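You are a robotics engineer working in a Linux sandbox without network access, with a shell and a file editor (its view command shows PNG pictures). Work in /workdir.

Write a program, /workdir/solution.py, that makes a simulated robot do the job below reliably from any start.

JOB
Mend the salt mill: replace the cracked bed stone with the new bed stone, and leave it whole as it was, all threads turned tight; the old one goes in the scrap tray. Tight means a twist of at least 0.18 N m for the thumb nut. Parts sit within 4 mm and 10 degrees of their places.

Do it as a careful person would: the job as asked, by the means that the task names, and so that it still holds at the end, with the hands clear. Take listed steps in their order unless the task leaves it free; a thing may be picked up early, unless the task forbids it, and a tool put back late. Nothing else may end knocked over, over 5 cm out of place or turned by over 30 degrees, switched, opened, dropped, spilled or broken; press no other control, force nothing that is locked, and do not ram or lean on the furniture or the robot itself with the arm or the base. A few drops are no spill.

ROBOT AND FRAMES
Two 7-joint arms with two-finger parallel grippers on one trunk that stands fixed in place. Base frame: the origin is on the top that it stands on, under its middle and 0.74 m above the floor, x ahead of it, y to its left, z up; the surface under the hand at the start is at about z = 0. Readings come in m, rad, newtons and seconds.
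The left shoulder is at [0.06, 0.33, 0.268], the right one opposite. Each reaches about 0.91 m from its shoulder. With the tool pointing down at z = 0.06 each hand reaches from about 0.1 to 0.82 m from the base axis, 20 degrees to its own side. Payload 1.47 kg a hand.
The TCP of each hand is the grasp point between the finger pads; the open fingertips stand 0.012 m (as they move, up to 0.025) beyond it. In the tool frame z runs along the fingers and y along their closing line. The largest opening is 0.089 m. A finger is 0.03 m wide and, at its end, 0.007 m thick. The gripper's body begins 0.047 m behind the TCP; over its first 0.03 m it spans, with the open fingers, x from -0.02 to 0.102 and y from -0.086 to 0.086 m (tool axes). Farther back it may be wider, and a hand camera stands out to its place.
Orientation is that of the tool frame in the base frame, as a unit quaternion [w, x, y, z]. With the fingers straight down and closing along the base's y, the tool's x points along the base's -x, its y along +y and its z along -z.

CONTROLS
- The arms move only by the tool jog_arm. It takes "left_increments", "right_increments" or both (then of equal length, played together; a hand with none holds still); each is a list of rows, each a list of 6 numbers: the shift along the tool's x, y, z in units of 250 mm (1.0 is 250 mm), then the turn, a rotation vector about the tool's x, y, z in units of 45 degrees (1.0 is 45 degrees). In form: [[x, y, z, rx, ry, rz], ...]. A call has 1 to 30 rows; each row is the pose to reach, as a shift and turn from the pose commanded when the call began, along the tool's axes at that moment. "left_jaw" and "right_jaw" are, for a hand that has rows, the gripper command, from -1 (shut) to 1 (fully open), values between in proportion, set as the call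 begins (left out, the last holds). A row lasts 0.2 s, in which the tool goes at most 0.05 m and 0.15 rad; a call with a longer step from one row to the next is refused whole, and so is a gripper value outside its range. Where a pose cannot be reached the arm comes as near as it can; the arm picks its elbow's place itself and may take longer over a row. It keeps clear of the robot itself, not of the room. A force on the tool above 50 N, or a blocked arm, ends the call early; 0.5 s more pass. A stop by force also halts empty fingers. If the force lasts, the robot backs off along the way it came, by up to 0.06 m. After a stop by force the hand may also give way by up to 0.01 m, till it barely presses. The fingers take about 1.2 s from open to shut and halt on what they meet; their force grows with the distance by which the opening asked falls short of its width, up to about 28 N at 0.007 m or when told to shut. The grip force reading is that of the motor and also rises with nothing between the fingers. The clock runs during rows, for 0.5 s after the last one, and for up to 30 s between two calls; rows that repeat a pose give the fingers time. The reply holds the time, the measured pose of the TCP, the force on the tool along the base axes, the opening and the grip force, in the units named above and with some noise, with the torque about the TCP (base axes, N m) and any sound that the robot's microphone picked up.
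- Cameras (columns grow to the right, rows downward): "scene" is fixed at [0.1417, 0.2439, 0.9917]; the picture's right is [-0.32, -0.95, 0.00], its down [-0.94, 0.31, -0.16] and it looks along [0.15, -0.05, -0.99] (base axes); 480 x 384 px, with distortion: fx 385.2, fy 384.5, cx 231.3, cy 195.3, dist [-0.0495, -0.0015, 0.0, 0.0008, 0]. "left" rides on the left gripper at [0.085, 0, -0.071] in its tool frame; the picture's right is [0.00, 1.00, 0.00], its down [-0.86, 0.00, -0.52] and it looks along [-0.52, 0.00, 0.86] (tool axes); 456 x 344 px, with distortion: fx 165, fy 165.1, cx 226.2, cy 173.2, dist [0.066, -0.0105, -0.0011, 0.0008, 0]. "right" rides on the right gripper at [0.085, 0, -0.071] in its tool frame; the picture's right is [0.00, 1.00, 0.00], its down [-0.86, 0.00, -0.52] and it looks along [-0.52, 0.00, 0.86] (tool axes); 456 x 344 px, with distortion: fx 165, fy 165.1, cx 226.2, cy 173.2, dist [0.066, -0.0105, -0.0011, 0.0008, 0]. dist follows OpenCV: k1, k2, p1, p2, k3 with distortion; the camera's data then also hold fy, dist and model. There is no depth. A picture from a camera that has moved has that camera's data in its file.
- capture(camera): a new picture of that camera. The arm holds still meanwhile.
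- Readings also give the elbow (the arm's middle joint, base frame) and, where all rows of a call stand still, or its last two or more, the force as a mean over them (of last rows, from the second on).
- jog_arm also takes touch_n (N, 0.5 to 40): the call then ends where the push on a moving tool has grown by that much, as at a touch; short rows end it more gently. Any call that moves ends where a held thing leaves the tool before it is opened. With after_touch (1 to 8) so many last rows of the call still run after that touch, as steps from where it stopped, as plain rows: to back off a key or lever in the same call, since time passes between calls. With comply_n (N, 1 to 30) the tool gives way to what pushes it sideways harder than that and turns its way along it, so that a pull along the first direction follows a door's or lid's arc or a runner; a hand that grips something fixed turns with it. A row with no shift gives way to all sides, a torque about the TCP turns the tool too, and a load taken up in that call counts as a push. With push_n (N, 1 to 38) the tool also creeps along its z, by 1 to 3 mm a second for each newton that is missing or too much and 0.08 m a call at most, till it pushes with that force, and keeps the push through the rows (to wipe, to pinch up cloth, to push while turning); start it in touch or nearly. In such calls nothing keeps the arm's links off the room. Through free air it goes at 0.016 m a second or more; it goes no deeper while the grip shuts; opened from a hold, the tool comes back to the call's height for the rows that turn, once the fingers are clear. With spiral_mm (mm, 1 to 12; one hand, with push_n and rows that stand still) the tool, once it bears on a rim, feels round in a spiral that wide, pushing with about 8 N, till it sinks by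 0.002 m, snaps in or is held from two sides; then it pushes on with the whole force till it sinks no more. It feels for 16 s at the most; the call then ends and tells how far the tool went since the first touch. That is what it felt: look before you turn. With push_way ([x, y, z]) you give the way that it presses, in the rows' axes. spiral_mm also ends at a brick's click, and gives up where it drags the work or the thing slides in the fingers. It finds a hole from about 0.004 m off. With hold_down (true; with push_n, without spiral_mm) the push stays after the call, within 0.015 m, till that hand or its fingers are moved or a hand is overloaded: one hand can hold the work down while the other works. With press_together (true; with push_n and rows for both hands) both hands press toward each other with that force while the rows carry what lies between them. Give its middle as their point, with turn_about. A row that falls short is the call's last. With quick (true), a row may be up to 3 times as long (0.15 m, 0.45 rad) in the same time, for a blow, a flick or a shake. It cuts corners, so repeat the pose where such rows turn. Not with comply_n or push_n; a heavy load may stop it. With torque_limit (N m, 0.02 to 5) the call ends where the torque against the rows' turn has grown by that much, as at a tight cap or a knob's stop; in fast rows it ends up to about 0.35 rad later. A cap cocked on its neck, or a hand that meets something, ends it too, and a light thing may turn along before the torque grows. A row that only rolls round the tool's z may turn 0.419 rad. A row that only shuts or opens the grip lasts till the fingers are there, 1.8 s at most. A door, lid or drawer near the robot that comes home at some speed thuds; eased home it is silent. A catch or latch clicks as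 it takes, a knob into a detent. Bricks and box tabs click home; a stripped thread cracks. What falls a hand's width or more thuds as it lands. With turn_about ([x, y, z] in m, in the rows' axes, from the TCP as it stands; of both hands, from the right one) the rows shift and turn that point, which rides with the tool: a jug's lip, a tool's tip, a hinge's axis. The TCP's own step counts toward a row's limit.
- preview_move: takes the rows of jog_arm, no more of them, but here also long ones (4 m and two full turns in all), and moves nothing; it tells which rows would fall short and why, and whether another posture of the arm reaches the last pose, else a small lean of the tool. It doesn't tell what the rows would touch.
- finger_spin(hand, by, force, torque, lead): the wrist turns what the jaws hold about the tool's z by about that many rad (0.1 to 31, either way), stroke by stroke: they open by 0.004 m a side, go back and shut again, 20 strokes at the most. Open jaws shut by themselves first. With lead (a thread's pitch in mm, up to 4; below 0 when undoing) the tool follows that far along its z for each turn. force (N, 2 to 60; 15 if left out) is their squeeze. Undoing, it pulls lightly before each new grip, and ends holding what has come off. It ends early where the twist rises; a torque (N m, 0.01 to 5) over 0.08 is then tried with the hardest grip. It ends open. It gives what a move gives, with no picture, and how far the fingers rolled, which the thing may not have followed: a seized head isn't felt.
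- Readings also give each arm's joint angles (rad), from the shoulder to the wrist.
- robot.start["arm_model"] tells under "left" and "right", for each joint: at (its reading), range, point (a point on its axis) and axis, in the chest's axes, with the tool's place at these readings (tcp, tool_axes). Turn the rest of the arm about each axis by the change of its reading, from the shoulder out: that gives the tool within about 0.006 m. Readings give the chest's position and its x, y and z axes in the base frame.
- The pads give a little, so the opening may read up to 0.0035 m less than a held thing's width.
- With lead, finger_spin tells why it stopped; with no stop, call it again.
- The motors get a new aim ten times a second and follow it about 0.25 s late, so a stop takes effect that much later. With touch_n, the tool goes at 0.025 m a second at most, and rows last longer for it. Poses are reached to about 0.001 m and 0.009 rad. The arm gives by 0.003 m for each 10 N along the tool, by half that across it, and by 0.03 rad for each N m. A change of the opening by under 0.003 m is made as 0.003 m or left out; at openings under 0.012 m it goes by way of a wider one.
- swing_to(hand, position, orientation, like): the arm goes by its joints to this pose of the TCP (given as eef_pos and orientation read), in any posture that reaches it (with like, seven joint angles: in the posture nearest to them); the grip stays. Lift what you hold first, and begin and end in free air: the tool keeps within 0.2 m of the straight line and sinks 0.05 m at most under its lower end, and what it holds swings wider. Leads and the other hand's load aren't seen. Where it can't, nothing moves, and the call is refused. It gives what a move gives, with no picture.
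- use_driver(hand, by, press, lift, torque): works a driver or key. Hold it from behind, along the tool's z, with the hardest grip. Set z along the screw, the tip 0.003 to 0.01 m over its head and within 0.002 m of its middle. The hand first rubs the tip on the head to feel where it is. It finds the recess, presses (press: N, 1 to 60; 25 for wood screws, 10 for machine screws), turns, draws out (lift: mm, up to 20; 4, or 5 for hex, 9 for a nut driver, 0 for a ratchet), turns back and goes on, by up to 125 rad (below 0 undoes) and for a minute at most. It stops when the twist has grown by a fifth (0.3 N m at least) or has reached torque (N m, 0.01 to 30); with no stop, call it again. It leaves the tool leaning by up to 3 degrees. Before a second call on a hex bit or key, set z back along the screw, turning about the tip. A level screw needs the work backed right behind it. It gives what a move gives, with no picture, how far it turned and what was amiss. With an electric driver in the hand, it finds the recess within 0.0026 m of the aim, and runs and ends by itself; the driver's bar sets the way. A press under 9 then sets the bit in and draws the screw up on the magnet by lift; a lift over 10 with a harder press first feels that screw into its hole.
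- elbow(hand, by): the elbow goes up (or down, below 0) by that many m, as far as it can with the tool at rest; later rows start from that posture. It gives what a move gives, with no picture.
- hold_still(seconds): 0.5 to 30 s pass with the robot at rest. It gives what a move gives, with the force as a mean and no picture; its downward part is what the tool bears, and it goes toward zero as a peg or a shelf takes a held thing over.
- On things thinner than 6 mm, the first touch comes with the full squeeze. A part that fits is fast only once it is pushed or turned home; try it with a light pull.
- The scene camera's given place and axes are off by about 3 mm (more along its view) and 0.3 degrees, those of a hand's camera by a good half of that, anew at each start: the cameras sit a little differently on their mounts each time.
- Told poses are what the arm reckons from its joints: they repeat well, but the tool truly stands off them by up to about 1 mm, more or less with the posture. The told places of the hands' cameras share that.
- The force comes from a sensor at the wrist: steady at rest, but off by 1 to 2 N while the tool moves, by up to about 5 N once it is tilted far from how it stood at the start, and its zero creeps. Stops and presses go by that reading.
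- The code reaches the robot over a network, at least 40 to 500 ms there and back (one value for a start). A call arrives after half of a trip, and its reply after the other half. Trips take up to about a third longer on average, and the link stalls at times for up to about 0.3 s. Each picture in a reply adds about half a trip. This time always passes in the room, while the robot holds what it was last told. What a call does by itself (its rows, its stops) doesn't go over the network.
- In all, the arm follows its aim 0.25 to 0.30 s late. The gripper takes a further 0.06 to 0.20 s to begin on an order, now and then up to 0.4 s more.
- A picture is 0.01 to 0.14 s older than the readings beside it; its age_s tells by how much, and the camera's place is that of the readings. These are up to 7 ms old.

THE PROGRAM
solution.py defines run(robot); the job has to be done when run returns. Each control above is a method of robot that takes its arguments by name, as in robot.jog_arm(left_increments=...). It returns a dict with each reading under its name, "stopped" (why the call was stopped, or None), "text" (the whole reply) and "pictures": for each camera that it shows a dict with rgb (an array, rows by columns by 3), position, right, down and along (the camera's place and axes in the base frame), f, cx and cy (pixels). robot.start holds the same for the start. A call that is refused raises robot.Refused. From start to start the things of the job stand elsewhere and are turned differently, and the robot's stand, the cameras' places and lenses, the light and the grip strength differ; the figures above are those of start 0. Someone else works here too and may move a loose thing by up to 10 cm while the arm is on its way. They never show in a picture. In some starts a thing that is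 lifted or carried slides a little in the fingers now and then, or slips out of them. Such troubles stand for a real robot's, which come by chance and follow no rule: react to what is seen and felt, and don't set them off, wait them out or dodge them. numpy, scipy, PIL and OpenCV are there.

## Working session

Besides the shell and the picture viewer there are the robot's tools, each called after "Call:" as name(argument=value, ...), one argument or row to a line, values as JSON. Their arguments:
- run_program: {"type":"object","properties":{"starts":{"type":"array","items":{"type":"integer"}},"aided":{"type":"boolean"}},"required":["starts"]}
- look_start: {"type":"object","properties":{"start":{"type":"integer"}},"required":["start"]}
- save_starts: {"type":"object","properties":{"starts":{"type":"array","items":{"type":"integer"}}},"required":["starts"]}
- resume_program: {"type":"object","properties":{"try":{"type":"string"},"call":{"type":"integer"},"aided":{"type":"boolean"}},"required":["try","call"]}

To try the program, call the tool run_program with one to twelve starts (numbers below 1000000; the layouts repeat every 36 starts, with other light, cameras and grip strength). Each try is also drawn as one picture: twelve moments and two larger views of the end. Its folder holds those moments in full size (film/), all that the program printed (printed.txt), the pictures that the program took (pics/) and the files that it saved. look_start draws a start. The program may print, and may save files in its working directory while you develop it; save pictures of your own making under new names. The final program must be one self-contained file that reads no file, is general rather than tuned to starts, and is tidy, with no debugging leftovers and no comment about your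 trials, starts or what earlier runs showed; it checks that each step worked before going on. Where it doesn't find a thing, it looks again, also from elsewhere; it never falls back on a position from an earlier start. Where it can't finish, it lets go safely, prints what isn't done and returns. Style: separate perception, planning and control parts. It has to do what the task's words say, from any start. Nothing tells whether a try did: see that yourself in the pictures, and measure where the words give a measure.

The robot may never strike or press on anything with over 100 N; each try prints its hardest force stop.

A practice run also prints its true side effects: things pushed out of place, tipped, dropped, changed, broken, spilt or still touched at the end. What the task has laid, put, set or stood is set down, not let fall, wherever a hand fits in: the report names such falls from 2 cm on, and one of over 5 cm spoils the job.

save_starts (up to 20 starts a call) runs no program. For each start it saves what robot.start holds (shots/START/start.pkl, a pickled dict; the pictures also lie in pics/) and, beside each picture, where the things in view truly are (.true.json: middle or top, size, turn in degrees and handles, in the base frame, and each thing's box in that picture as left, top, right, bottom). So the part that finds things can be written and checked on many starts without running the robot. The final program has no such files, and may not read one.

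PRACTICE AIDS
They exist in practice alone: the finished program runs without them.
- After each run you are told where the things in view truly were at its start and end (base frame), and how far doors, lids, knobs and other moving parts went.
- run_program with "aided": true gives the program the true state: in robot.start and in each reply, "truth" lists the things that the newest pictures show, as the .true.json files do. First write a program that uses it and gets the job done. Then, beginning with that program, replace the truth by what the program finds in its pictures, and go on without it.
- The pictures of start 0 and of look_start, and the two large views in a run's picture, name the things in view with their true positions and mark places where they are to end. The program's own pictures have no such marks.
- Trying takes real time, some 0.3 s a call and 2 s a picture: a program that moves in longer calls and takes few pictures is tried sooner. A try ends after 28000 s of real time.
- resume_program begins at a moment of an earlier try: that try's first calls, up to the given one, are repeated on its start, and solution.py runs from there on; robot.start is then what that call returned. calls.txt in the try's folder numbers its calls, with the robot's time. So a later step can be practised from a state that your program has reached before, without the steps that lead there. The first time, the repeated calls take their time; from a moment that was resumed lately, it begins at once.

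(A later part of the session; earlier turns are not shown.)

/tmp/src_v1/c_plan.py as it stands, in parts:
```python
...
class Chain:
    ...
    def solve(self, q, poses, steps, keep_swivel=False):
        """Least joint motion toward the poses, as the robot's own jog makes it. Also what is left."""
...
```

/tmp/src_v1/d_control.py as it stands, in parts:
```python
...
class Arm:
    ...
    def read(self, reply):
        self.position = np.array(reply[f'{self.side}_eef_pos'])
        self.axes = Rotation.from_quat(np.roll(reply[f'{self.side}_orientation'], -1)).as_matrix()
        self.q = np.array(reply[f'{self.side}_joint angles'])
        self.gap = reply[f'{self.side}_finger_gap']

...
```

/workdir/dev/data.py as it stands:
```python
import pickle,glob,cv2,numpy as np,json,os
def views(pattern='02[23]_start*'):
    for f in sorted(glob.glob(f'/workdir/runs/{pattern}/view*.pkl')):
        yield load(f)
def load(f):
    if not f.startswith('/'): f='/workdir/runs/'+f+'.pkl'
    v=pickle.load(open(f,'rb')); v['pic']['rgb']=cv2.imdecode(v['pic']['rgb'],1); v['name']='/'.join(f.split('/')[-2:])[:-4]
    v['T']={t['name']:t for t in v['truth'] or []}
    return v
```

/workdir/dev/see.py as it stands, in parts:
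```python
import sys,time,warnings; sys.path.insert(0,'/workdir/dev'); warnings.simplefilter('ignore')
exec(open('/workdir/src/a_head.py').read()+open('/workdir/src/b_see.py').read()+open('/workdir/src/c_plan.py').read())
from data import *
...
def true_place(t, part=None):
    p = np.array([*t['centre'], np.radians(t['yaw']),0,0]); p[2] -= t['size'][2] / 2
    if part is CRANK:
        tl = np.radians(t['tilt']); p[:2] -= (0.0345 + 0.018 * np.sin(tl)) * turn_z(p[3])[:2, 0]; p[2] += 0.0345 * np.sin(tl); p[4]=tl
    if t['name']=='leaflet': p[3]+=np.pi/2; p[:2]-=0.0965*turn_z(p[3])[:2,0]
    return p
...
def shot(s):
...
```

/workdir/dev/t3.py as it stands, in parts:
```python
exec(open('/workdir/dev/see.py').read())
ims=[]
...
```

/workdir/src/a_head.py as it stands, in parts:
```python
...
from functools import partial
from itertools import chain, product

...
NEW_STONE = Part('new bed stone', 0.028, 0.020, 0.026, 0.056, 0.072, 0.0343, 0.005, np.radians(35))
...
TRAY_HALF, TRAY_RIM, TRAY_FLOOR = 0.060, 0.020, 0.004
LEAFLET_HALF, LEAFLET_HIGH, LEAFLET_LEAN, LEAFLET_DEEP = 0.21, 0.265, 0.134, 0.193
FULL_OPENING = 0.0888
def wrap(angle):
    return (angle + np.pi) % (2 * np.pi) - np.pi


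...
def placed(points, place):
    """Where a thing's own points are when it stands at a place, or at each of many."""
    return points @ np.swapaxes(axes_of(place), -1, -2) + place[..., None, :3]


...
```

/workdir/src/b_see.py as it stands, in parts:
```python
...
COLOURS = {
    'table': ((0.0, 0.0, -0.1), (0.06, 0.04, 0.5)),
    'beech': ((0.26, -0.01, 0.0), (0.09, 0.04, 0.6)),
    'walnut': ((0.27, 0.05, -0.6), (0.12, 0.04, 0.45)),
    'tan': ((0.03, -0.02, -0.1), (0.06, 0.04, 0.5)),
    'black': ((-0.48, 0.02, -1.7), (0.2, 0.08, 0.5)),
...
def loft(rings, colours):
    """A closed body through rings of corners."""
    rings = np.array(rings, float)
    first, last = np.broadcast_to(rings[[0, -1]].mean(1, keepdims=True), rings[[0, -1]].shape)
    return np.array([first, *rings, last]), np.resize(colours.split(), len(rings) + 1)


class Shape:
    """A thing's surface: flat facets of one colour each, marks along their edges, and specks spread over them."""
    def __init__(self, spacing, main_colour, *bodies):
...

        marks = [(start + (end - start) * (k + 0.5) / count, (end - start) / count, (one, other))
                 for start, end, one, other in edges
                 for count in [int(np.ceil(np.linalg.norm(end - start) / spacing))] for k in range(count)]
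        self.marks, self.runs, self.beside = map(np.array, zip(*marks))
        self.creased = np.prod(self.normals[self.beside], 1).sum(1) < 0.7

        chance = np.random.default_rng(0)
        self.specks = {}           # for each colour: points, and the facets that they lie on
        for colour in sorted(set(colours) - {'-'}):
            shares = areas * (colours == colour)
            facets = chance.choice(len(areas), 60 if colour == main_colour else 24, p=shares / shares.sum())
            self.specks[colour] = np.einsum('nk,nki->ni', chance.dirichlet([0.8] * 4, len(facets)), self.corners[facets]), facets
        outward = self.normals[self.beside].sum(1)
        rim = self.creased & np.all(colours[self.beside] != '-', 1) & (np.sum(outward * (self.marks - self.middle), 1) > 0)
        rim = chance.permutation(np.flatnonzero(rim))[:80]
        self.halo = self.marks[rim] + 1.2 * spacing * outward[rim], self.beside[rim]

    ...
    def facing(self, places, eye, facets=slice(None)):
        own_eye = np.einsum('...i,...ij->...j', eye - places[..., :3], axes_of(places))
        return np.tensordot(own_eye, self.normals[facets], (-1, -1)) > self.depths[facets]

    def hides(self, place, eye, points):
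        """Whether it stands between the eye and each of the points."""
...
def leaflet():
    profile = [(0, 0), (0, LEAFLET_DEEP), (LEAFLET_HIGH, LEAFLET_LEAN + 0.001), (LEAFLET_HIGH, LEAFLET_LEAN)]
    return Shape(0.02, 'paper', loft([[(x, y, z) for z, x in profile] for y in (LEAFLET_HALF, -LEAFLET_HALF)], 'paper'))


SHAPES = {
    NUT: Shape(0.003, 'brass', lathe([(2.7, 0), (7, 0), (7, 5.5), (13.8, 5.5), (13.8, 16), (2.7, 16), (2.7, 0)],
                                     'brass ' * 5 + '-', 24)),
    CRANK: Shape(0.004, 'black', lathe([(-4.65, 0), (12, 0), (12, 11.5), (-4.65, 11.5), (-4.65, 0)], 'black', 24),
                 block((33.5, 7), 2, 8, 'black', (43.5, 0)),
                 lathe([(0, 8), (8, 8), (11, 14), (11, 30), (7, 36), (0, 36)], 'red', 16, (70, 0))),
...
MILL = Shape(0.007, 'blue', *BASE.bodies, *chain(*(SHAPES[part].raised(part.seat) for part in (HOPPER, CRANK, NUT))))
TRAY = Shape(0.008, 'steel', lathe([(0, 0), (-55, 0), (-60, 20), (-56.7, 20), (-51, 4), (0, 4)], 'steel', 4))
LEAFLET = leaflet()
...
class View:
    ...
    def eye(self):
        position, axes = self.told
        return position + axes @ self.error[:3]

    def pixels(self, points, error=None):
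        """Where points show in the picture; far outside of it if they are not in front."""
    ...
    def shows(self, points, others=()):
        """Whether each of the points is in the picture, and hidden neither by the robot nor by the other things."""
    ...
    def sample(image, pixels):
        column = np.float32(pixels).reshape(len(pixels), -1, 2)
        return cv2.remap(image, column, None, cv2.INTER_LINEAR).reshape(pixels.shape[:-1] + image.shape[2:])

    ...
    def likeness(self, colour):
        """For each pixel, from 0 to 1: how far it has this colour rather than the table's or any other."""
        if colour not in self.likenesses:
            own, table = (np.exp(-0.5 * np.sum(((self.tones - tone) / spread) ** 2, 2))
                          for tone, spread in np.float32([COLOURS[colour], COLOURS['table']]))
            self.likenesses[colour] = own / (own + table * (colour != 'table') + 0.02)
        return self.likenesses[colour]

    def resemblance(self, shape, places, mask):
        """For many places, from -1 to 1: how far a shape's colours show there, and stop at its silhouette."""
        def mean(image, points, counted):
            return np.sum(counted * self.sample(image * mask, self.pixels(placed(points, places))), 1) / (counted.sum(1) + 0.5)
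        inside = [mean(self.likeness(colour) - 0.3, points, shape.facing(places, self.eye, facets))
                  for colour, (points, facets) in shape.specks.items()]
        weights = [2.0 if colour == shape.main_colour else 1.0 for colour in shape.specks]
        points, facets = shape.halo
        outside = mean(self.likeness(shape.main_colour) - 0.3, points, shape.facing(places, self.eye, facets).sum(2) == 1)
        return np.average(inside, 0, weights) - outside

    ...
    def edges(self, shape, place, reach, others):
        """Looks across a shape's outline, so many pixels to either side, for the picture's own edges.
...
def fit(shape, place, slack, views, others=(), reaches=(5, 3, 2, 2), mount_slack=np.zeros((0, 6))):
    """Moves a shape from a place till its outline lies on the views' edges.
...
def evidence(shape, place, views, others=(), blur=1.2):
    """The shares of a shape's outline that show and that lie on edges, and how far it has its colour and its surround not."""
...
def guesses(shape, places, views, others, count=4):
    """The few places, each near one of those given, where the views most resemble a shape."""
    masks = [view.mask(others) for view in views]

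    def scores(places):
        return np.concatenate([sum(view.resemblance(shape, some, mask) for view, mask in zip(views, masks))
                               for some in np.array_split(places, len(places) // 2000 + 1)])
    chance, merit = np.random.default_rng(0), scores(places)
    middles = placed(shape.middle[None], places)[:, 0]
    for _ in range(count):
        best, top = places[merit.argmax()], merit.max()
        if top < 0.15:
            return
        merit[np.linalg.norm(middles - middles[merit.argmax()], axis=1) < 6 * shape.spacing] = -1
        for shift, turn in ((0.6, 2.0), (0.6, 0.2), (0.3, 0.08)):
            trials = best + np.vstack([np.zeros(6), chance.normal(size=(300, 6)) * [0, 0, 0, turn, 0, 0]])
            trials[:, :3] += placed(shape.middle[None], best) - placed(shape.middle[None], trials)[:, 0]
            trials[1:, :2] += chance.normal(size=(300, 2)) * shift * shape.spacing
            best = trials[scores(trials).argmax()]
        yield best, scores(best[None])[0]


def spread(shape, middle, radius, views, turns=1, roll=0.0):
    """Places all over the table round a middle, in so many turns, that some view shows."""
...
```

View /workdir/dev/v.png

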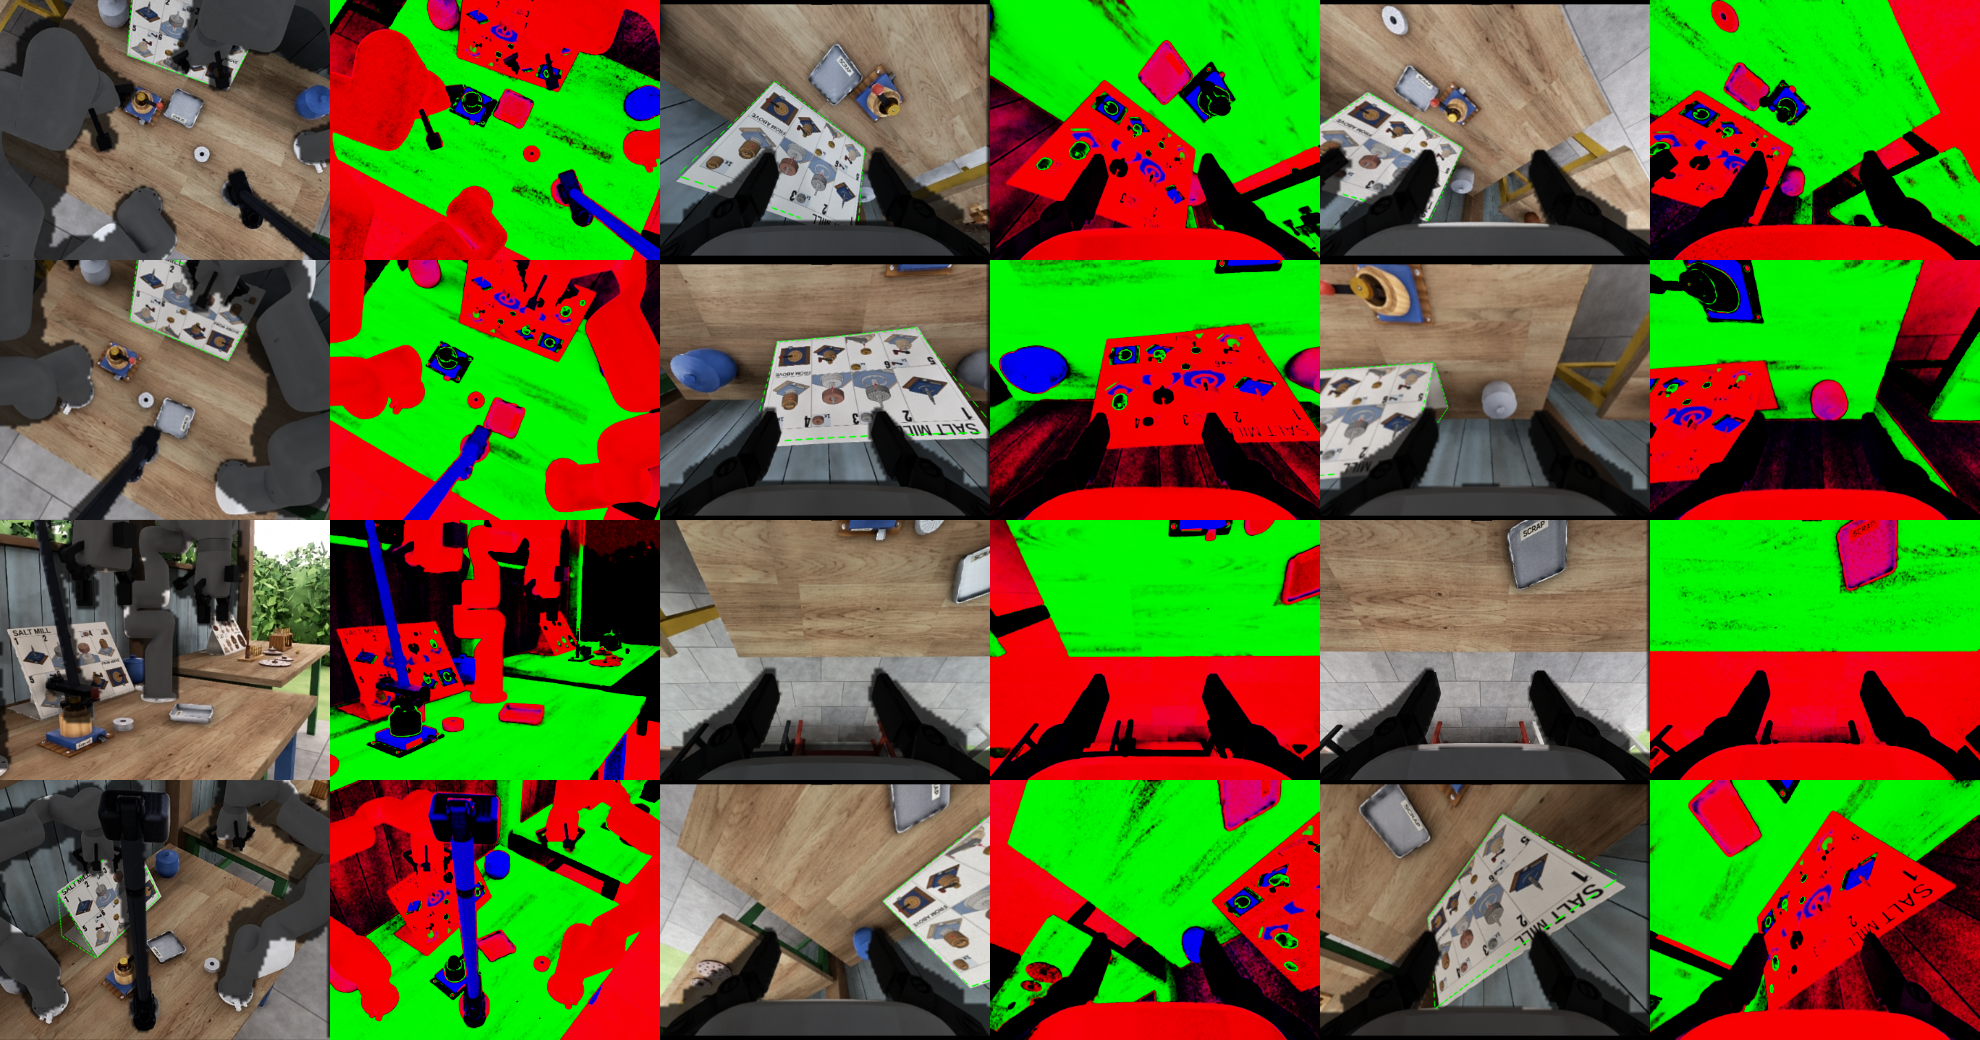

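```bash
cd /workdir; cat > dev/t4.py <<'E'
exec(open('/workdir/dev/see.py').read())
S=[shot(s) for s in range(36)]
S=[s for s in S if 'leaflet' in s[1]]
print([ (t['leaflet']['size'],t['leaflet']['centre'][2]) for _,t,_ in S[:3]])
# front face only: parameters front offset, half width, top x, top z
def face(p):
    f,h,tx,tz=p; prof=[(0,f),(0,f+0.002),(tz,tx+0.002),(tz,tx)]
    return Shape(0.02,'paper',loft([[(x,y,z) for z,x in prof] for y in (h,-h)],'paper'))
p=np.array([0,0.21,0.125,0.265])
for reach in (10,8,5,3,3):
    sh=face(p); A=[];b=[];w_=[]
    for st,T,W in S:
        tp=true_place(T['leaflet'])
        for w in W:
            e=w.edges(sh,tp,reach,[])
            if not e: continue
            u=(e.marks[:,2]/p[3])[:,None]; D=[(1-u)*[1,0,0],e.marks*[0,1/p[1],0],u*[1,0,0],u*[0,0,1]]
            p0=w.pixels(placed(e.marks,tp)); A.append(np.column_stack([((w.pixels(placed(e.marks+d*1e-4,tp))-p0)*e.normals).sum(1)/1e-4 for d in D])); b.append(e.offsets); w_.append(e.strengths)
    A=np.vstack(A);b=np.concatenate(b);w_=np.concatenate(w_); d=np.zeros(4)
    for sc in (1,.6,.4,.4):
        wt=w_/(1+((b-A@d)/sc/reach)**2)**2; d=np.linalg.solve(A.T*wt@A,A.T*wt@b)
    p=p+d; print(p.round(4),wt.sum()/w_.sum())
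E
python3 dev/t4.py
```

```text
[([0.42, 0.193, 0.265], 0.133), ([0.42, 0.193, 0.265], 0.133), ([0.42, 0.193, 0.265], 0.133)]
[0.001 0.21  0.134 0.265] 0.6748327884935861
[0.001 0.211 0.145 0.265] 0.7142476209334722
[0.    0.211 0.148 0.266] 0.6585820687008928
[0.    0.211 0.149 0.266] 0.5307467209227906
[0.    0.211 0.149 0.266] 0.5299309680119929
```

```bash
cd /workdir; sed -i 's/0.21, 0.265, 0.134, 0.193/0.21, 0.265, 0.148, 0.193/' src/a_head.py; cat > dev/t5.py <<'E'
exec(open('/workdir/dev/see.py').read())
FLAT=np.eye(6)[[0,1,3]]
def seek(name,shape,places,views,others,T,reaches,slack,sym=1):
    t0=time.time(); out=[]
    tp=true_place(T[name]) if name in T else None
    if tp is not None and shape is MILL: tp[2]=0
    for g,m in guesses(shape,places,views,others):
        f=fit(shape,g,FLAT*np.array(slack)[:,None],views,others,reaches); e=evidence(shape,f,views,others,2.0)
        ok=tp is not None and np.linalg.norm((f-tp)[:2])<0.025
        out.append((e[1]+e[2]-e[3],f,ok,e,m))
        print('  ',name[:7],'TRUE ' if ok else 'false' if tp is not None else '?    ',f'm={m:.2f}',e.round(2),*(((f-tp)[:2]*1000).round(0),np.degrees(wrap(sym*(f-tp)[3])/sym).round(0)) if ok else (f[:4],))
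    print('   time',round(time.time()-t0,1),len(places))
    return tp
for s in map(int,sys.argv[1:]):
    st,T,W=shot(s); print(s); o=[]; mid=np.array([0.2,0.1])
    L=seek('leaflet',LEAFLET,spread(LEAFLET,mid,0.65,W,18),W,o,T,(12,8,5,3),[0.02,0.02,0.1])
    if L is not None: o.append((LEAFLET,L))
    M=seek('thumb nut',MILL,spread(MILL,mid,0.65,W,1),W,o,T,(5,3,2),[0.01,0.01,0.1])
    if M is not None: o.append((MILL,M))
    seek('scrap tray',TRAY,spread(TRAY,mid,0.65,W,1),W,o,T,(5,3,2),[0.01,0.01,0.1],4)
    seek('new bed stone',SHAPES[NEW_STONE],spread(SHAPES[NEW_STONE],mid,0.65,W,1),W,o,T,(4,3,2),[0.01,0.01,0.0],1000)
E
python3 dev/t5.py 0 1 11 12
```

```text
0
   leaflet false m=1.57 [2.56 0.31 0.76 0.24] [ 0.697  0.063 -0.     2.798]
   leaflet TRUE  m=1.54 [1.88 0.85 0.78 0.11] [ 1. -2.] 1.0
   leaflet false m=1.18 [2.28 0.29 0.71 0.19] [ 0.518  0.013 -0.     3.816]
   leaflet false m=1.40 [2.39 0.32 0.79 0.26] [0.667 0.212 0.    5.048]
   time 1.3 23238
   thumb n TRUE  m=0.73 [2.96 0.59 0.57 0.  ] [ 7. -5.] -179.0
   thumb n false m=0.47 [2.91 0.42 0.24 0.  ] [0.406 0.252 0.    0.078]
   thumb n false m=0.39 [2.96 0.41 0.18 0.01] [0.455 0.196 0.    0.524]
   thumb n false m=0.32 [2.   0.25 0.   0.02] [0.711 0.487 0.    0.232]
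   time 1.3 7567
   scrap t TRUE  m=2.67 [3.   0.72 0.91 0.07] [-4. -2.] 0.0
   scrap t false m=1.54 [2.43 0.5  0.93 0.22] [ 0.825  0.208  0.    -2.944]
   scrap t false m=1.62 [2.9  0.49 0.79 0.25] [ 0.375  0.102  0.    -0.714]
   scrap t false m=1.25 [2.28 0.51 0.9  0.28] [0.827 0.212 0.    1.437]
   time 0.5 5804
   new bed TRUE  m=1.24 [2.   0.87 0.88 0.15] [-3.  1.] -0.0
   new bed false m=0.59 [1.55 0.35 0.   0.  ] [ 0.279 -0.351  0.    -2.845]
   new bed false m=0.57 [2.5  0.31 0.   0.  ] [ 0.377 -0.259  0.    -2.863]
   new bed false m=0.52 [2.   0.27 0.   0.  ] [ 0.304 -0.333  0.     0.36 ]
   time 1.4 23193
1
   leaflet ?     m=1.35 [2.35 0.34 0.76 0.27] [ 0.724 -0.187  0.     3.215]
   leaflet ?     m=1.25 [2.42 0.36 0.67 0.27] [0.709 0.069 0.    3.094]
   leaflet ?     m=1.12 [1.66 0.26 0.89 0.15] [ 0.49   0.173 -0.     6.294]
   leaflet ?     m=1.22 [2.04 0.29 0.77 0.19] [ 0.518 -0.29  -0.     0.212]
   time 1.1 23238
   thumb n false m=0.22 [2.   0.24 0.   0.  ] [ 0.423 -0.238  0.    -0.811]
   thumb n false m=0.23 [2.   0.24 0.   0.  ] [ 0.432 -0.205  0.    -3.196]
   thumb n false m=0.19 [2.   0.21 0.01 0.03] [ 0.506 -0.205  0.    -0.843]
   time 1.2 8307
   scrap t TRUE  m=2.35 [2.65 0.69 0.93 0.03] [-1. -1.] 1.0
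   scrap t TRUE  m=1.64 [2.5  0.41 0.87 0.3 ] [-6. 22.] -18.0
   scrap t false m=1.31 [2.8  0.35 0.66 0.26] [0.295 0.231 0.    0.165]
   scrap t false m=1.05 [2.97 0.2  0.85 0.57] [ 0.586  0.115  0.    -1.436]
   time 0.5 6360
   new bed false m=0.87 [2.71 0.36 0.51 0.24] [ 0.209  0.159  0.    -0.288]
   new bed false m=0.70 [3.   0.35 0.41 0.15] [0.234 0.142 0.    0.238]
   new bed TRUE  m=0.68 [1.5  0.75 0.87 0.05] [-3.  1.] -0.0
   new bed false m=0.73 [3.   0.4  0.53 0.24] [0.246 0.15  0.    0.85 ]
   time 1.4 25462
11
   leaflet false m=1.67 [1.95 0.43 0.84 0.16] [0.406 0.01  0.    0.961]
   leaflet false m=1.23 [2.18 0.33 0.71 0.34] [0.498 0.266 0.    3.56 ]
   leaflet false m=1.08 [2.25 0.37 0.8  0.43] [ 0.687  0.188 -0.     3.842]
   leaflet false m=1.12 [2.04 0.31 0.79 0.37] [ 0.522 -0.064  0.     1.221]
   time 1.1 23238
   thumb n false m=0.21 [1.   0.34 0.21 0.  ] [0.121 0.109 0.    0.147]
   thumb n false m=0.22 [0.47 0.41 0.   0.03] [ 0.61  -0.038  0.     0.114]
   thumb n false m=0.26 [0.9  0.5  0.28 0.  ] [ 0.108  0.067  0.    -1.489]
   thumb n false m=0.19 [1.05 0.27 0.   0.  ] [0.27  0.175 0.    0.112]
   time 1.2 6840
   scrap t TRUE  m=2.44 [2.73 0.73 0.92 0.05] [-1. -1.] -1.0
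   scrap t false m=1.47 [2.84 0.36 0.74 0.24] [ 0.302 -0.085  0.     0.321]
   scrap t TRUE  m=1.55 [2.58 0.36 0.86 0.31] [ 0. 16.] -26.0
   scrap t false m=1.48 [2.82 0.31 0.76 0.28] [ 0.283 -0.132  0.    -2.65 ]
   time 0.5 5245
   new bed false m=0.61 [1.81 0.46 0.19 0.11] [ 0.673 -0.098  0.    -0.534]
   new bed false m=0.52 [1.91 0.44 0.   0.  ] [ 0.679 -0.122  0.     0.081]
   new bed false m=0.51 [1.19 0.51 0.28 0.06] [ 0.695 -0.085  0.    -0.678]
   new bed TRUE  m=0.54 [1.   0.84 0.92 0.06] [-2. -7.] 0.0
   time 1.3 20951
12
   leaflet TRUE  m=1.97 [2.43 0.84 0.79 0.09] [ 1. -0.] 0.0
   leaflet false m=1.68 [2.52 0.25 0.84 0.16] [ 0.408  0.211  0.    -6.651]
   leaflet false m=1.18 [1.97 0.3  0.86 0.35] [ 0.672  0.292 -0.     4.206]
   leaflet false m=1.12 [2.24 0.3  0.92 0.53] [0.725 0.118 0.    3.922]
   time 1.1 23238
   thumb n TRUE  m=0.57 [2.17 0.47 0.44 0.  ] [11.  2.] -108.0
   thumb n false m=0.24 [1.92 0.18 0.   0.  ] [0.414 0.658 0.    0.877]
   thumb n false m=0.30 [1.41 0.42 0.2  0.  ] [ 0.183  0.246 -0.     1.608]
   thumb n false m=0.23 [1.73 0.24 0.   0.02] [ 0.56   0.388 -0.    -1.121]
   time 1.2 7593
   scrap t ?     m=1.74 [2.76 0.41 0.87 0.23] [ 0.532  0.527  0.    -0.728]
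   scrap t ?     m=1.00 [2.57 0.27 0.84 0.56] [ 0.577  0.525  0.    -1.197]
   scrap t ?     m=0.93 [1.   0.74 0.94 0.21] [ 0.144 -0.044  0.     1.669]
   scrap t ?     m=1.36 [2.61 0.32 0.83 0.32] [0.536 0.554 0.    1.293]
   time 0.5 5808
   new bed false m=0.87 [3.   0.27 0.3  0.23] [0.497 0.463 0.    0.017]
   new bed false m=0.92 [2.89 0.26 0.22 0.24] [0.528 0.452 0.    0.348]
   new bed false m=0.70 [2.21 0.22 0.07 0.02] [ 0.548  0.421  0.    -0.262]
   new bed false m=0.67 [2.23 0.2  0.07 0.01] [ 0.537  0.409  0.    -0.201]
   time 1.4 23230
```

```bash
cd /workdir; python3 - <<'E'
s=open('src/b_see.py').read()
s=s.replace('''        self.specks = {}           # for each colour: points, and the facets that they lie on
        for colour in sorted(set(colours) - {'-'}):
            shares = areas * (colours == colour)
            facets = chance.choice(len(areas), 60 if colour == main_colour else 24, p=shares / shares.sum())
            self.specks[colour] = np.einsum('nk,nki->ni', chance.dirichlet([0.8] * 4, len(facets)), self.corners[facets]), facets
''','''        self.specks = {}           # for each colour: points that lie in the open, and their facets
        for colour in sorted(set(colours) - {'-'}):
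            shares = areas * (colours == colour)
            facets = chance.choice(len(areas), 200, p=shares / shares.sum())
            points = np.einsum('nk,nki->ni', chance.dirichlet([0.8] * 4, len(facets)), self.corners[facets])
            eyes = points + self.normals[facets] + [0, 0, 2.0 * (colour == 'hole')]
            bare = (k for k in range(len(facets)) if not self.hides(np.zeros(6), eyes[k], points[k, None])[0])
            bare = list(islice(bare, 60 if colour == main_colour else 24))
            self.specks[colour] = points[bare], facets[bare]
''')
s=s.replace('''        outside = mean(self.likeness(shape.main_colour) - 0.3, points,''','''        outside = 1.5 * mean(self.likeness(shape.main_colour), points,''')
s=s.replace('''    profile = [(0, 0), (0, LEAFLET_DEEP), (LEAFLET_HIGH, LEAFLET_LEAN + 0.001), (LEAFLET_HIGH, LEAFLET_LEAN)]''','''    profile = [(0, 0), (0, 0.001), (LEAFLET_HIGH, LEAFLET_LEAN + 0.001), (LEAFLET_HIGH, LEAFLET_LEAN)]''')
s=s.replace('''        merit[np.linalg.norm(middles - middles[merit.argmax()], axis=1) < 6 * shape.spacing] = -1
        for shift, turn in ((0.6, 2.0), (0.6, 0.2), (0.3, 0.08)):''','''        merit[np.linalg.norm(middles - middles[merit.argmax()], axis=1) < 5 * shape.spacing] = -1
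        for shift, turn in ((0.6, 2.0), (0.6, 0.2), (0.3, 0.08)):''')
s=s.replace("if top < 0.15:","if top < 0.0:")
open('src/b_see.py','w').write(s)
s=open('src/a_head.py').read().replace('import chain, product','import chain, islice, product'); open('src/a_head.py','w').write(s)
E
python3 dev/t5.py 0 1 11 12 | grep -v time
```

```text
0
   leaflet false m=1.03 [2.44 0.63 0.76 0.2 ] [ 0.564  0.136 -0.     5.606]
   leaflet TRUE  m=1.01 [2.19 0.85 0.7  0.12] [ 1. -2.] 1.0
   leaflet false m=0.68 [2.28 0.38 0.7  0.16] [ 0.487  0.028 -0.     3.83 ]
   leaflet false m=0.49 [0.78 0.31 0.88 0.  ] [-0.     0.489 -0.     6.107]
   thumb n false m=0.00 [0.   0.57 0.   0.  ] [ 0.493 -0.101  0.     0.025]
   thumb n false m=0.00 [0.  0.4 0.  0. ] [ 0.52  -0.137  0.     0.005]
   thumb n false m=0.00 [0.   0.53 0.   0.  ] [ 0.52  -0.064  0.    -0.023]
   thumb n false m=0.00 [0. 0. 0. 0.] [ 0.544 -0.102  0.     0.   ]
   scrap t TRUE  m=1.92 [3.   0.72 0.94 0.06] [-3. -1.] 1.0
   scrap t false m=0.73 [2.4  0.53 0.91 0.27] [ 0.817  0.208  0.    -3.062]
   scrap t false m=0.20 [0.79 0.26 0.43 0.  ] [-0.197 -0.264  0.    -0.691]
   scrap t false m=0.32 [0.47 0.47 0.77 0.11] [-0.237 -0.283  0.     2.305]
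   new bed TRUE  m=0.64 [2.   0.87 0.78 0.13] [-3.  1.] 0.0
   new bed false m=0.18 [0.92 0.42 0.74 0.45] [ 0.051 -0.29  -0.    -3.058]
   new bed false m=0.12 [0.92 0.3  0.79 0.69] [-0.16   0.27   0.     0.847]
   new bed false m=0.13 [0.67 0.38 0.36 0.02] [-0.053 -0.002  0.    -2.885]
1
   leaflet ?     m=0.83 [2.12 0.32 0.77 0.47] [ 0.542 -0.254 -0.     0.018]
   leaflet ?     m=0.63 [2.88 0.22 0.73 0.33] [ 0.619  0.078 -0.     2.326]
   leaflet ?     m=0.64 [2.25 0.49 0.66 0.35] [ 0.53  -0.187 -0.     6.315]
   leaflet ?     m=0.47 [1.94 0.22 0.86 0.46] [ 0.591 -0.419  0.     0.77 ]
   scrap t TRUE  m=1.67 [2.64 0.67 0.93 0.02] [-2. -1.] 0.0
   scrap t TRUE  m=1.27 [2.57 0.63 0.93 0.03] [-4.  0.] -5.0
   scrap t false m=0.33 [0.86 0.52 0.78 0.28] [-0.085  0.361  0.     0.044]
   scrap t false m=0.37 [1.   0.5  0.87 0.3 ] [-0.125  0.323  0.    -2.589]
   new bed false m=0.17 [0.65 0.45 0.38 0.17] [-0.23  -0.08   0.    -6.347]
   new bed false m=0.19 [0.48 0.54 0.41 0.3 ] [-0.189  0.124  0.    -2.75 ]
   new bed false m=0.18 [0.46 0.62 0.86 0.08] [-0.068  0.405  0.     0.38 ]
   new bed false m=0.11 [1.   0.34 0.71 0.53] [ 0.096  0.288  0.    -0.256]
11
   leaflet TRUE  m=0.92 [2.03 0.74 0.75 0.17] [ 1. -1.] 0.0
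   leaflet false m=0.74 [2.03 0.54 0.84 0.22] [0.341 0.087 0.    0.869]
   leaflet false m=0.51 [0.97 0.16 0.91 0.67] [-0.039 -0.429  0.     4.466]
   leaflet false m=0.40 [0.78 0.14 0.94 0.37] [-0.111 -0.392  0.     3.255]
   thumb n false m=0.00 [0. 0. 0. 0.] [0.409 0.156 0.    0.   ]
   thumb n false m=0.00 [0. 0. 0. 0.] [0.443 0.133 0.    0.   ]
   thumb n false m=0.00 [0. 0. 0. 0.] [0.454 0.167 0.    0.   ]
   thumb n false m=0.00 [0.   0.61 0.   0.  ] [ 0.464  0.099  0.    -0.004]
   scrap t TRUE  m=1.64 [2.63 0.69 0.91 0.03] [ 2. -3.] 2.0
   scrap t false m=0.77 [2.69 0.4  0.82 0.2 ] [ 0.296 -0.085  0.    -1.153]
   scrap t false m=0.26 [0.57 0.34 0.73 0.  ] [0.124 0.504 0.    0.976]
   scrap t false m=0.33 [0.83 0.38 0.87 0.39] [0.775 0.082 0.    0.528]
   new bed false m=0.17 [1.14 0.45 0.37 0.12] [ 0.695 -0.047  0.     0.462]
   new bed false m=0.12 [0.79 0.48 0.88 0.47] [ 0.494 -0.011  0.    -2.864]
   new bed false m=0.09 [1.   0.27 0.34 0.15] [0.362 0.307 0.    0.613]
   new bed false m=0.10 [0.43 0.58 0.35 0.  ] [0.057 0.046 0.    0.515]
12
   leaflet TRUE  m=1.34 [2.69 0.85 0.73 0.09] [ 1. -0.] 0.0
   leaflet false m=1.23 [2.78 0.25 0.88 0.22] [0.412 0.178 0.    6.113]
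   leaflet false m=0.69 [2.12 0.22 0.83 0.23] [0.531 0.035 0.    4.924]
   leaflet false m=0.64 [0.94 0.61 0.94 0.51] [-0.183  0.23   0.     3.14 ]
   thumb n false m=0.00 [0. 0. 0. 0.] [0.51  0.156 0.    0.   ]
   thumb n false m=0.00 [0. 0. 0. 0.] [0.521 0.021 0.    0.   ]
   thumb n false m=0.00 [0. 0. 0. 0.] [0.521 0.066 0.    0.   ]
   thumb n false m=0.00 [0. 0. 0. 0.] [0.521 0.111 0.    0.   ]
   scrap t ?     m=0.99 [2.86 0.4  0.85 0.23] [0.533 0.527 0.    0.835]
   scrap t ?     m=0.65 [1.   0.75 0.94 0.17] [ 0.144 -0.044  0.     0.12 ]
   scrap t ?     m=0.39 [0.81 0.15 0.8  0.14] [-0.216 -0.055  0.    -1.501]
   scrap t ?     m=0.22 [0.63 0.21 0.93 0.71] [-0.223  0.482  0.     6.584]
   new bed TRUE  m=0.38 [1.   0.88 0.91 0.21] [-1. -2.] -0.0
   new bed false m=0.14 [0.27 0.6  0.79 0.17] [ 0.577 -0.1    0.     0.001]
   new bed false m=0.13 [0.05 0.53 0.47 0.24] [ 0.603 -0.101  0.    -0.174]
   new bed false m=0.15 [1.   0.2  0.42 0.19] [0.591 0.325 0.    6.191]
```

```bash
cd /workdir; python3 - <<'E'
s=open('src/b_see.py').read()
s=s.replace("np.all(colours[self.beside] != '-', 1)","np.all(colours[self.beside] == main_colour, 1)").replace("1.2 * spacing * outward[rim]","2 * spacing * outward[rim]")
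open('src/b_see.py','w').write(s)
E
cat > dev/t6.py <<'E'
exec(open('/workdir/dev/see.py').read())
import collections
acc=collections.defaultdict(list)
for s in range(36):
    st,T,W=shot(s)
    for name,shape in (('thumb nut',MILL),('scrap tray',TRAY),('new bed stone',SHAPES[NEW_STONE]),('leaflet',LEAFLET)):
        if name not in T: continue
        tp=true_place(T[name]); tp[2]=0
        for w,c in zip(W,st['pictures']):
            f=fit(shape,tp,np.eye(6)[:2]*0.005,[w],[],(3,2))
            for col,(pts,fac) in shape.specks.items():
                p=placed(pts[shape.facing(f,w.eye,fac)],f); n=len(p); p=p[w.shows(p,[(shape,f)])]
                if len(p)>=4:
                    uv=w.pixels(p); acc[name,col,c=='scene'].append(np.r_[len(p)/n,w.sample(w.likeness(col),uv).mean(),np.median(w.sample(w.tones,uv),0)])
for k,x in sorted(acc.items()): x=np.array(x); print(k,len(x),'vis %.2f like'%x[:,0].mean(),np.percentile(x[:,1],[5,50]).round(2),'tone',x[:,2:].mean(0).round(2),x[:,2:].std(0).round(2),COLOURS[k[1]])
E
python3 dev/t6.py; python3 dev/t5.py 0 1 11 12 | grep -v time | grep -v leaf
```

```text
('leaflet', np.str_('paper'), False) 68 vis 0.85 like [0.65 0.73] tone [-0.4  -0.04  0.59] [0.04 0.01 0.25] ((-0.42, -0.01, 0.7), (0.11, 0.05, 0.55))
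('leaflet', np.str_('paper'), True) 34 vis 0.80 like [0.64 0.73] tone [-0.38 -0.04  0.56] [0.07 0.01 0.34] ((-0.42, -0.01, 0.7), (0.11, 0.05, 0.55))
('new bed stone', np.str_('hole'), False) 35 vis 0.76 like [0.1  0.36] tone [-0.55 -0.01 -0.55] [0.03 0.01 0.38] ((0.0, 0.0, -2.0), (0.4, 0.15, 0.5))
('new bed stone', np.str_('hole'), True) 30 vis 0.87 like [0.04 0.37] tone [-0.52 -0.01 -0.38] [0.06 0.01 0.35] ((0.0, 0.0, -2.0), (0.4, 0.15, 0.5))
('new bed stone', np.str_('white'), False) 47 vis 0.87 like [0.54 0.9 ] tone [-0.45 -0.    0.35] [0.08 0.02 0.31] ((-0.54, -0.01, 0.6), (0.11, 0.05, 0.55))
('new bed stone', np.str_('white'), True) 34 vis 0.99 like [0.49 0.89] tone [-0.43 -0.    0.43] [0.08 0.01 0.39] ((-0.54, -0.01, 0.6), (0.11, 0.05, 0.55))
('scrap tray', np.str_('steel'), False) 51 vis 0.81 like [0.85 0.96] tone [-0.57 -0.01  0.4 ] [0.05 0.01 0.33] ((-0.53, -0.02, 0.0), (0.13, 0.05, 0.7))
('scrap tray', np.str_('steel'), True) 32 vis 0.92 like [0.85 0.95] tone [-0.57 -0.01  0.42] [0.06 0.01 0.25] ((-0.53, -0.02, 0.0), (0.13, 0.05, 0.7))
('thumb nut', np.str_('beech'), False) 58 vis 0.77 like [0.56 0.76] tone [0.22 0.   0.1 ] [0.05 0.01 0.13] ((0.26, -0.01, 0.0), (0.09, 0.04, 0.6))
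('thumb nut', np.str_('beech'), True) 35 vis 0.79 like [0.35 0.69] tone [ 0.22  0.01 -0.05] [0.08 0.01 0.29] ((0.26, -0.01, 0.0), (0.09, 0.04, 0.6))
('thumb nut', np.str_('black'), False) 56 vis 0.82 like [0.25 0.48] tone [-0.03  0.07 -1.77] [0.16 0.04 0.23] ((-0.48, 0.02, -1.7), (0.2, 0.08, 0.5))
('thumb nut', np.str_('black'), True) 34 vis 0.92 like [0.08 0.36] tone [ 0.02  0.06 -1.82] [0.19 0.07 0.35] ((-0.48, 0.02, -1.7), (0.2, 0.08, 0.5))
('thumb nut', np.str_('blue'), False) 64 vis 0.63 like [0.47 0.64] tone [-0.93  0.13 -0.62] [0.19 0.04 0.12] ((-1.25, 0.06, -0.35), (0.25, 0.07, 0.5))
('thumb nut', np.str_('blue'), True) 34 vis 0.62 like [0.38 0.62] tone [-0.8   0.09 -0.56] [0.15 0.03 0.27] ((-1.25, 0.06, -0.35), (0.25, 0.07, 0.5))
('thumb nut', np.str_('brass'), False) 55 vis 0.86 like [0.72 0.81] tone [ 0.72 -0.34 -0.4 ] [0.1  0.06 0.38] ((0.85, -0.45, -0.1), (0.22, 0.17, 0.8))
('thumb nut', np.str_('brass'), True) 36 vis 0.84 like [0.43 0.83] tone [ 0.63 -0.31 -0.33] [0.11 0.06 0.47] ((0.85, -0.45, -0.1), (0.22, 0.17, 0.8))
('thumb nut', np.str_('red'), False) 55 vis 0.98 like [0.75 0.91] tone [ 0.41  0.76 -0.33] [0.1  0.09 0.12] ((0.5, 0.85, -0.45), (0.25, 0.22, 0.6))
('thumb nut', np.str_('red'), True) 34 vis 0.96 like [0.4  0.81] tone [ 0.26  0.64 -0.37] [0.16 0.15 0.2 ] ((0.5, 0.85, -0.45), (0.25, 0.22, 0.6))
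('thumb nut', np.str_('walnut'), False) 60 vis 0.95 like [0.45 0.82] tone [ 0.18  0.02 -0.71] [0.09 0.02 0.17] ((0.27, 0.05, -0.6), (0.12, 0.04, 0.45))
('thumb nut', np.str_('walnut'), True) 31 vis 0.89 like [0.28 0.65] tone [ 0.15  0.03 -0.64] [0.09 0.01 0.22] ((0.27, 0.05, -0.6), (0.12, 0.04, 0.45))
0
   thumb n false m=0.10 [0.93 0.41 0.87 0.1 ] [ 0.218 -0.45   0.    -1.303]
   thumb n false m=0.10 [0.91 0.33 0.88 0.07] [ 0.226 -0.44   0.    -6.716]
   thumb n false m=0.05 [0.65 0.33 0.88 0.28] [ 0.236 -0.475  0.    -1.618]
   thumb n false m=0.03 [0.84 0.34 0.63 0.54] [ 0.268 -0.458  0.    -1.628]
   scrap t TRUE  m=1.90 [2.97 0.73 0.94 0.02] [-2. -0.] 1.0
   scrap t false m=0.89 [2.4  0.53 0.92 0.26] [0.819 0.209 0.    3.236]
   scrap t TRUE  m=1.73 [3.   0.7  0.93 0.02] [ 1. -1.] 3.0
   scrap t false m=0.22 [0.63 0.28 0.51 0.  ] [-0.209 -0.252  0.     0.109]
   new bed TRUE  m=0.93 [2.   0.87 0.82 0.04] [-3.  1.] 0.0
   new bed false m=0.25 [0.71 0.35 0.83 0.45] [-0.148  0.285  0.     1.946]
   new bed false m=0.19 [0.42 0.39 0.88 0.  ] [-0.318 -0.177  0.    -3.119]
   new bed false m=0.27 [0.79 0.36 0.91 0.35] [ 0.068 -0.298  0.     3.348]
1
   thumb n TRUE  m=0.19 [1.23 0.75 0.68 0.  ] [-11.   3.] 1.0
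   scrap t TRUE  m=1.67 [2.64 0.64 0.92 0.03] [-0.  0.] -4.0
   scrap t TRUE  m=1.63 [2.64 0.66 0.91 0.03] [-0.  1.] -2.0
   scrap t false m=0.37 [0.83 0.53 0.73 0.32] [-0.087  0.373  0.     0.093]
   scrap t false m=0.38 [1.   0.46 0.78 0.27] [-0.116  0.303  0.     2.692]
   new bed TRUE  m=0.60 [1.55 0.7  0.92 0.08] [-10.   4.] 0.0
   new bed false m=0.17 [0.67 0.68 0.84 0.02] [-0.073  0.397  0.    -0.197]
   new bed false m=0.18 [0.63 0.44 0.37 0.12] [-0.229 -0.081  0.    -0.407]
   new bed false m=0.19 [0.93 0.35 0.93 0.42] [ 0.064  0.309  0.    -1.163]
11
   thumb n TRUE  m=0.23 [0.72 0.61 0.65 0.  ] [ 2. -7.] -82.0
   thumb n false m=0.00 [0. 0. 0. 0.] [0.421 0.156 0.    0.   ]
   thumb n false m=0.00 [0. 0. 0. 0.] [0.454 0.122 0.    0.   ]
   thumb n false m=0.00 [0. 0. 0. 0.] [0.454 0.167 0.    0.   ]
   scrap t TRUE  m=1.67 [2.61 0.71 0.93 0.08] [ 0. -1.] 2.0
   scrap t TRUE  m=1.27 [2.7  0.5  0.8  0.07] [14.  4.] 5.0
   scrap t TRUE  m=1.53 [2.74 0.43 0.88 0.12] [5. 5.] 26.0
   scrap t false m=0.27 [0.49 0.28 0.76 0.  ] [0.126 0.509 0.    1.037]
   new bed TRUE  m=0.48 [1.   0.84 0.86 0.05] [-2. -7.] 0.0
   new bed false m=0.30 [0.92 0.49 0.88 0.35] [ 0.014  0.321  0.    -0.605]
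   new bed false m=0.15 [1.   0.45 0.76 0.27] [-0.001  0.333  0.     0.027]
   new bed false m=0.18 [0.71 0.36 0.89 0.08] [ 0.135  0.473  0.    -0.45 ]
12
   thumb n TRUE  m=0.71 [2.27 0.74 0.61 0.  ] [ 0. -2.] 0.0
   thumb n false m=0.07 [1.   0.32 0.93 0.  ] [ 0.557 -0.412  0.    -2.473]
   thumb n false m=0.00 [0. 0. 0. 0.] [0.521 0.021 0.    0.   ]
   thumb n false m=0.00 [0. 0. 0. 0.] [0.521 0.066 0.    0.   ]
   scrap t ?     m=1.21 [2.8  0.33 0.86 0.21] [ 0.543  0.527  0.    -0.112]
   scrap t ?     m=0.65 [1.   0.74 0.94 0.02] [ 0.145 -0.044  0.     0.117]
   scrap t ?     m=1.07 [2.84 0.38 0.87 0.18] [0.536 0.531 0.    2.411]
   scrap t ?     m=0.45 [0.65 0.22 0.83 0.1 ] [-0.225 -0.054  0.    -1.805]
   new bed TRUE  m=0.48 [1.   0.88 0.92 0.02] [-1. -2.] -0.0
   new bed false m=0.20 [0.54 0.48 0.88 0.01] [-0.019  0.343  0.     0.674]
   new bed false m=0.13 [0.54 0.57 0.73 0.03] [ 0.193  0.236  0.    -0.186]
   new bed false m=0.12 [0.23 0.61 0.77 0.13] [ 0.58  -0.1    0.    -0.076]
```

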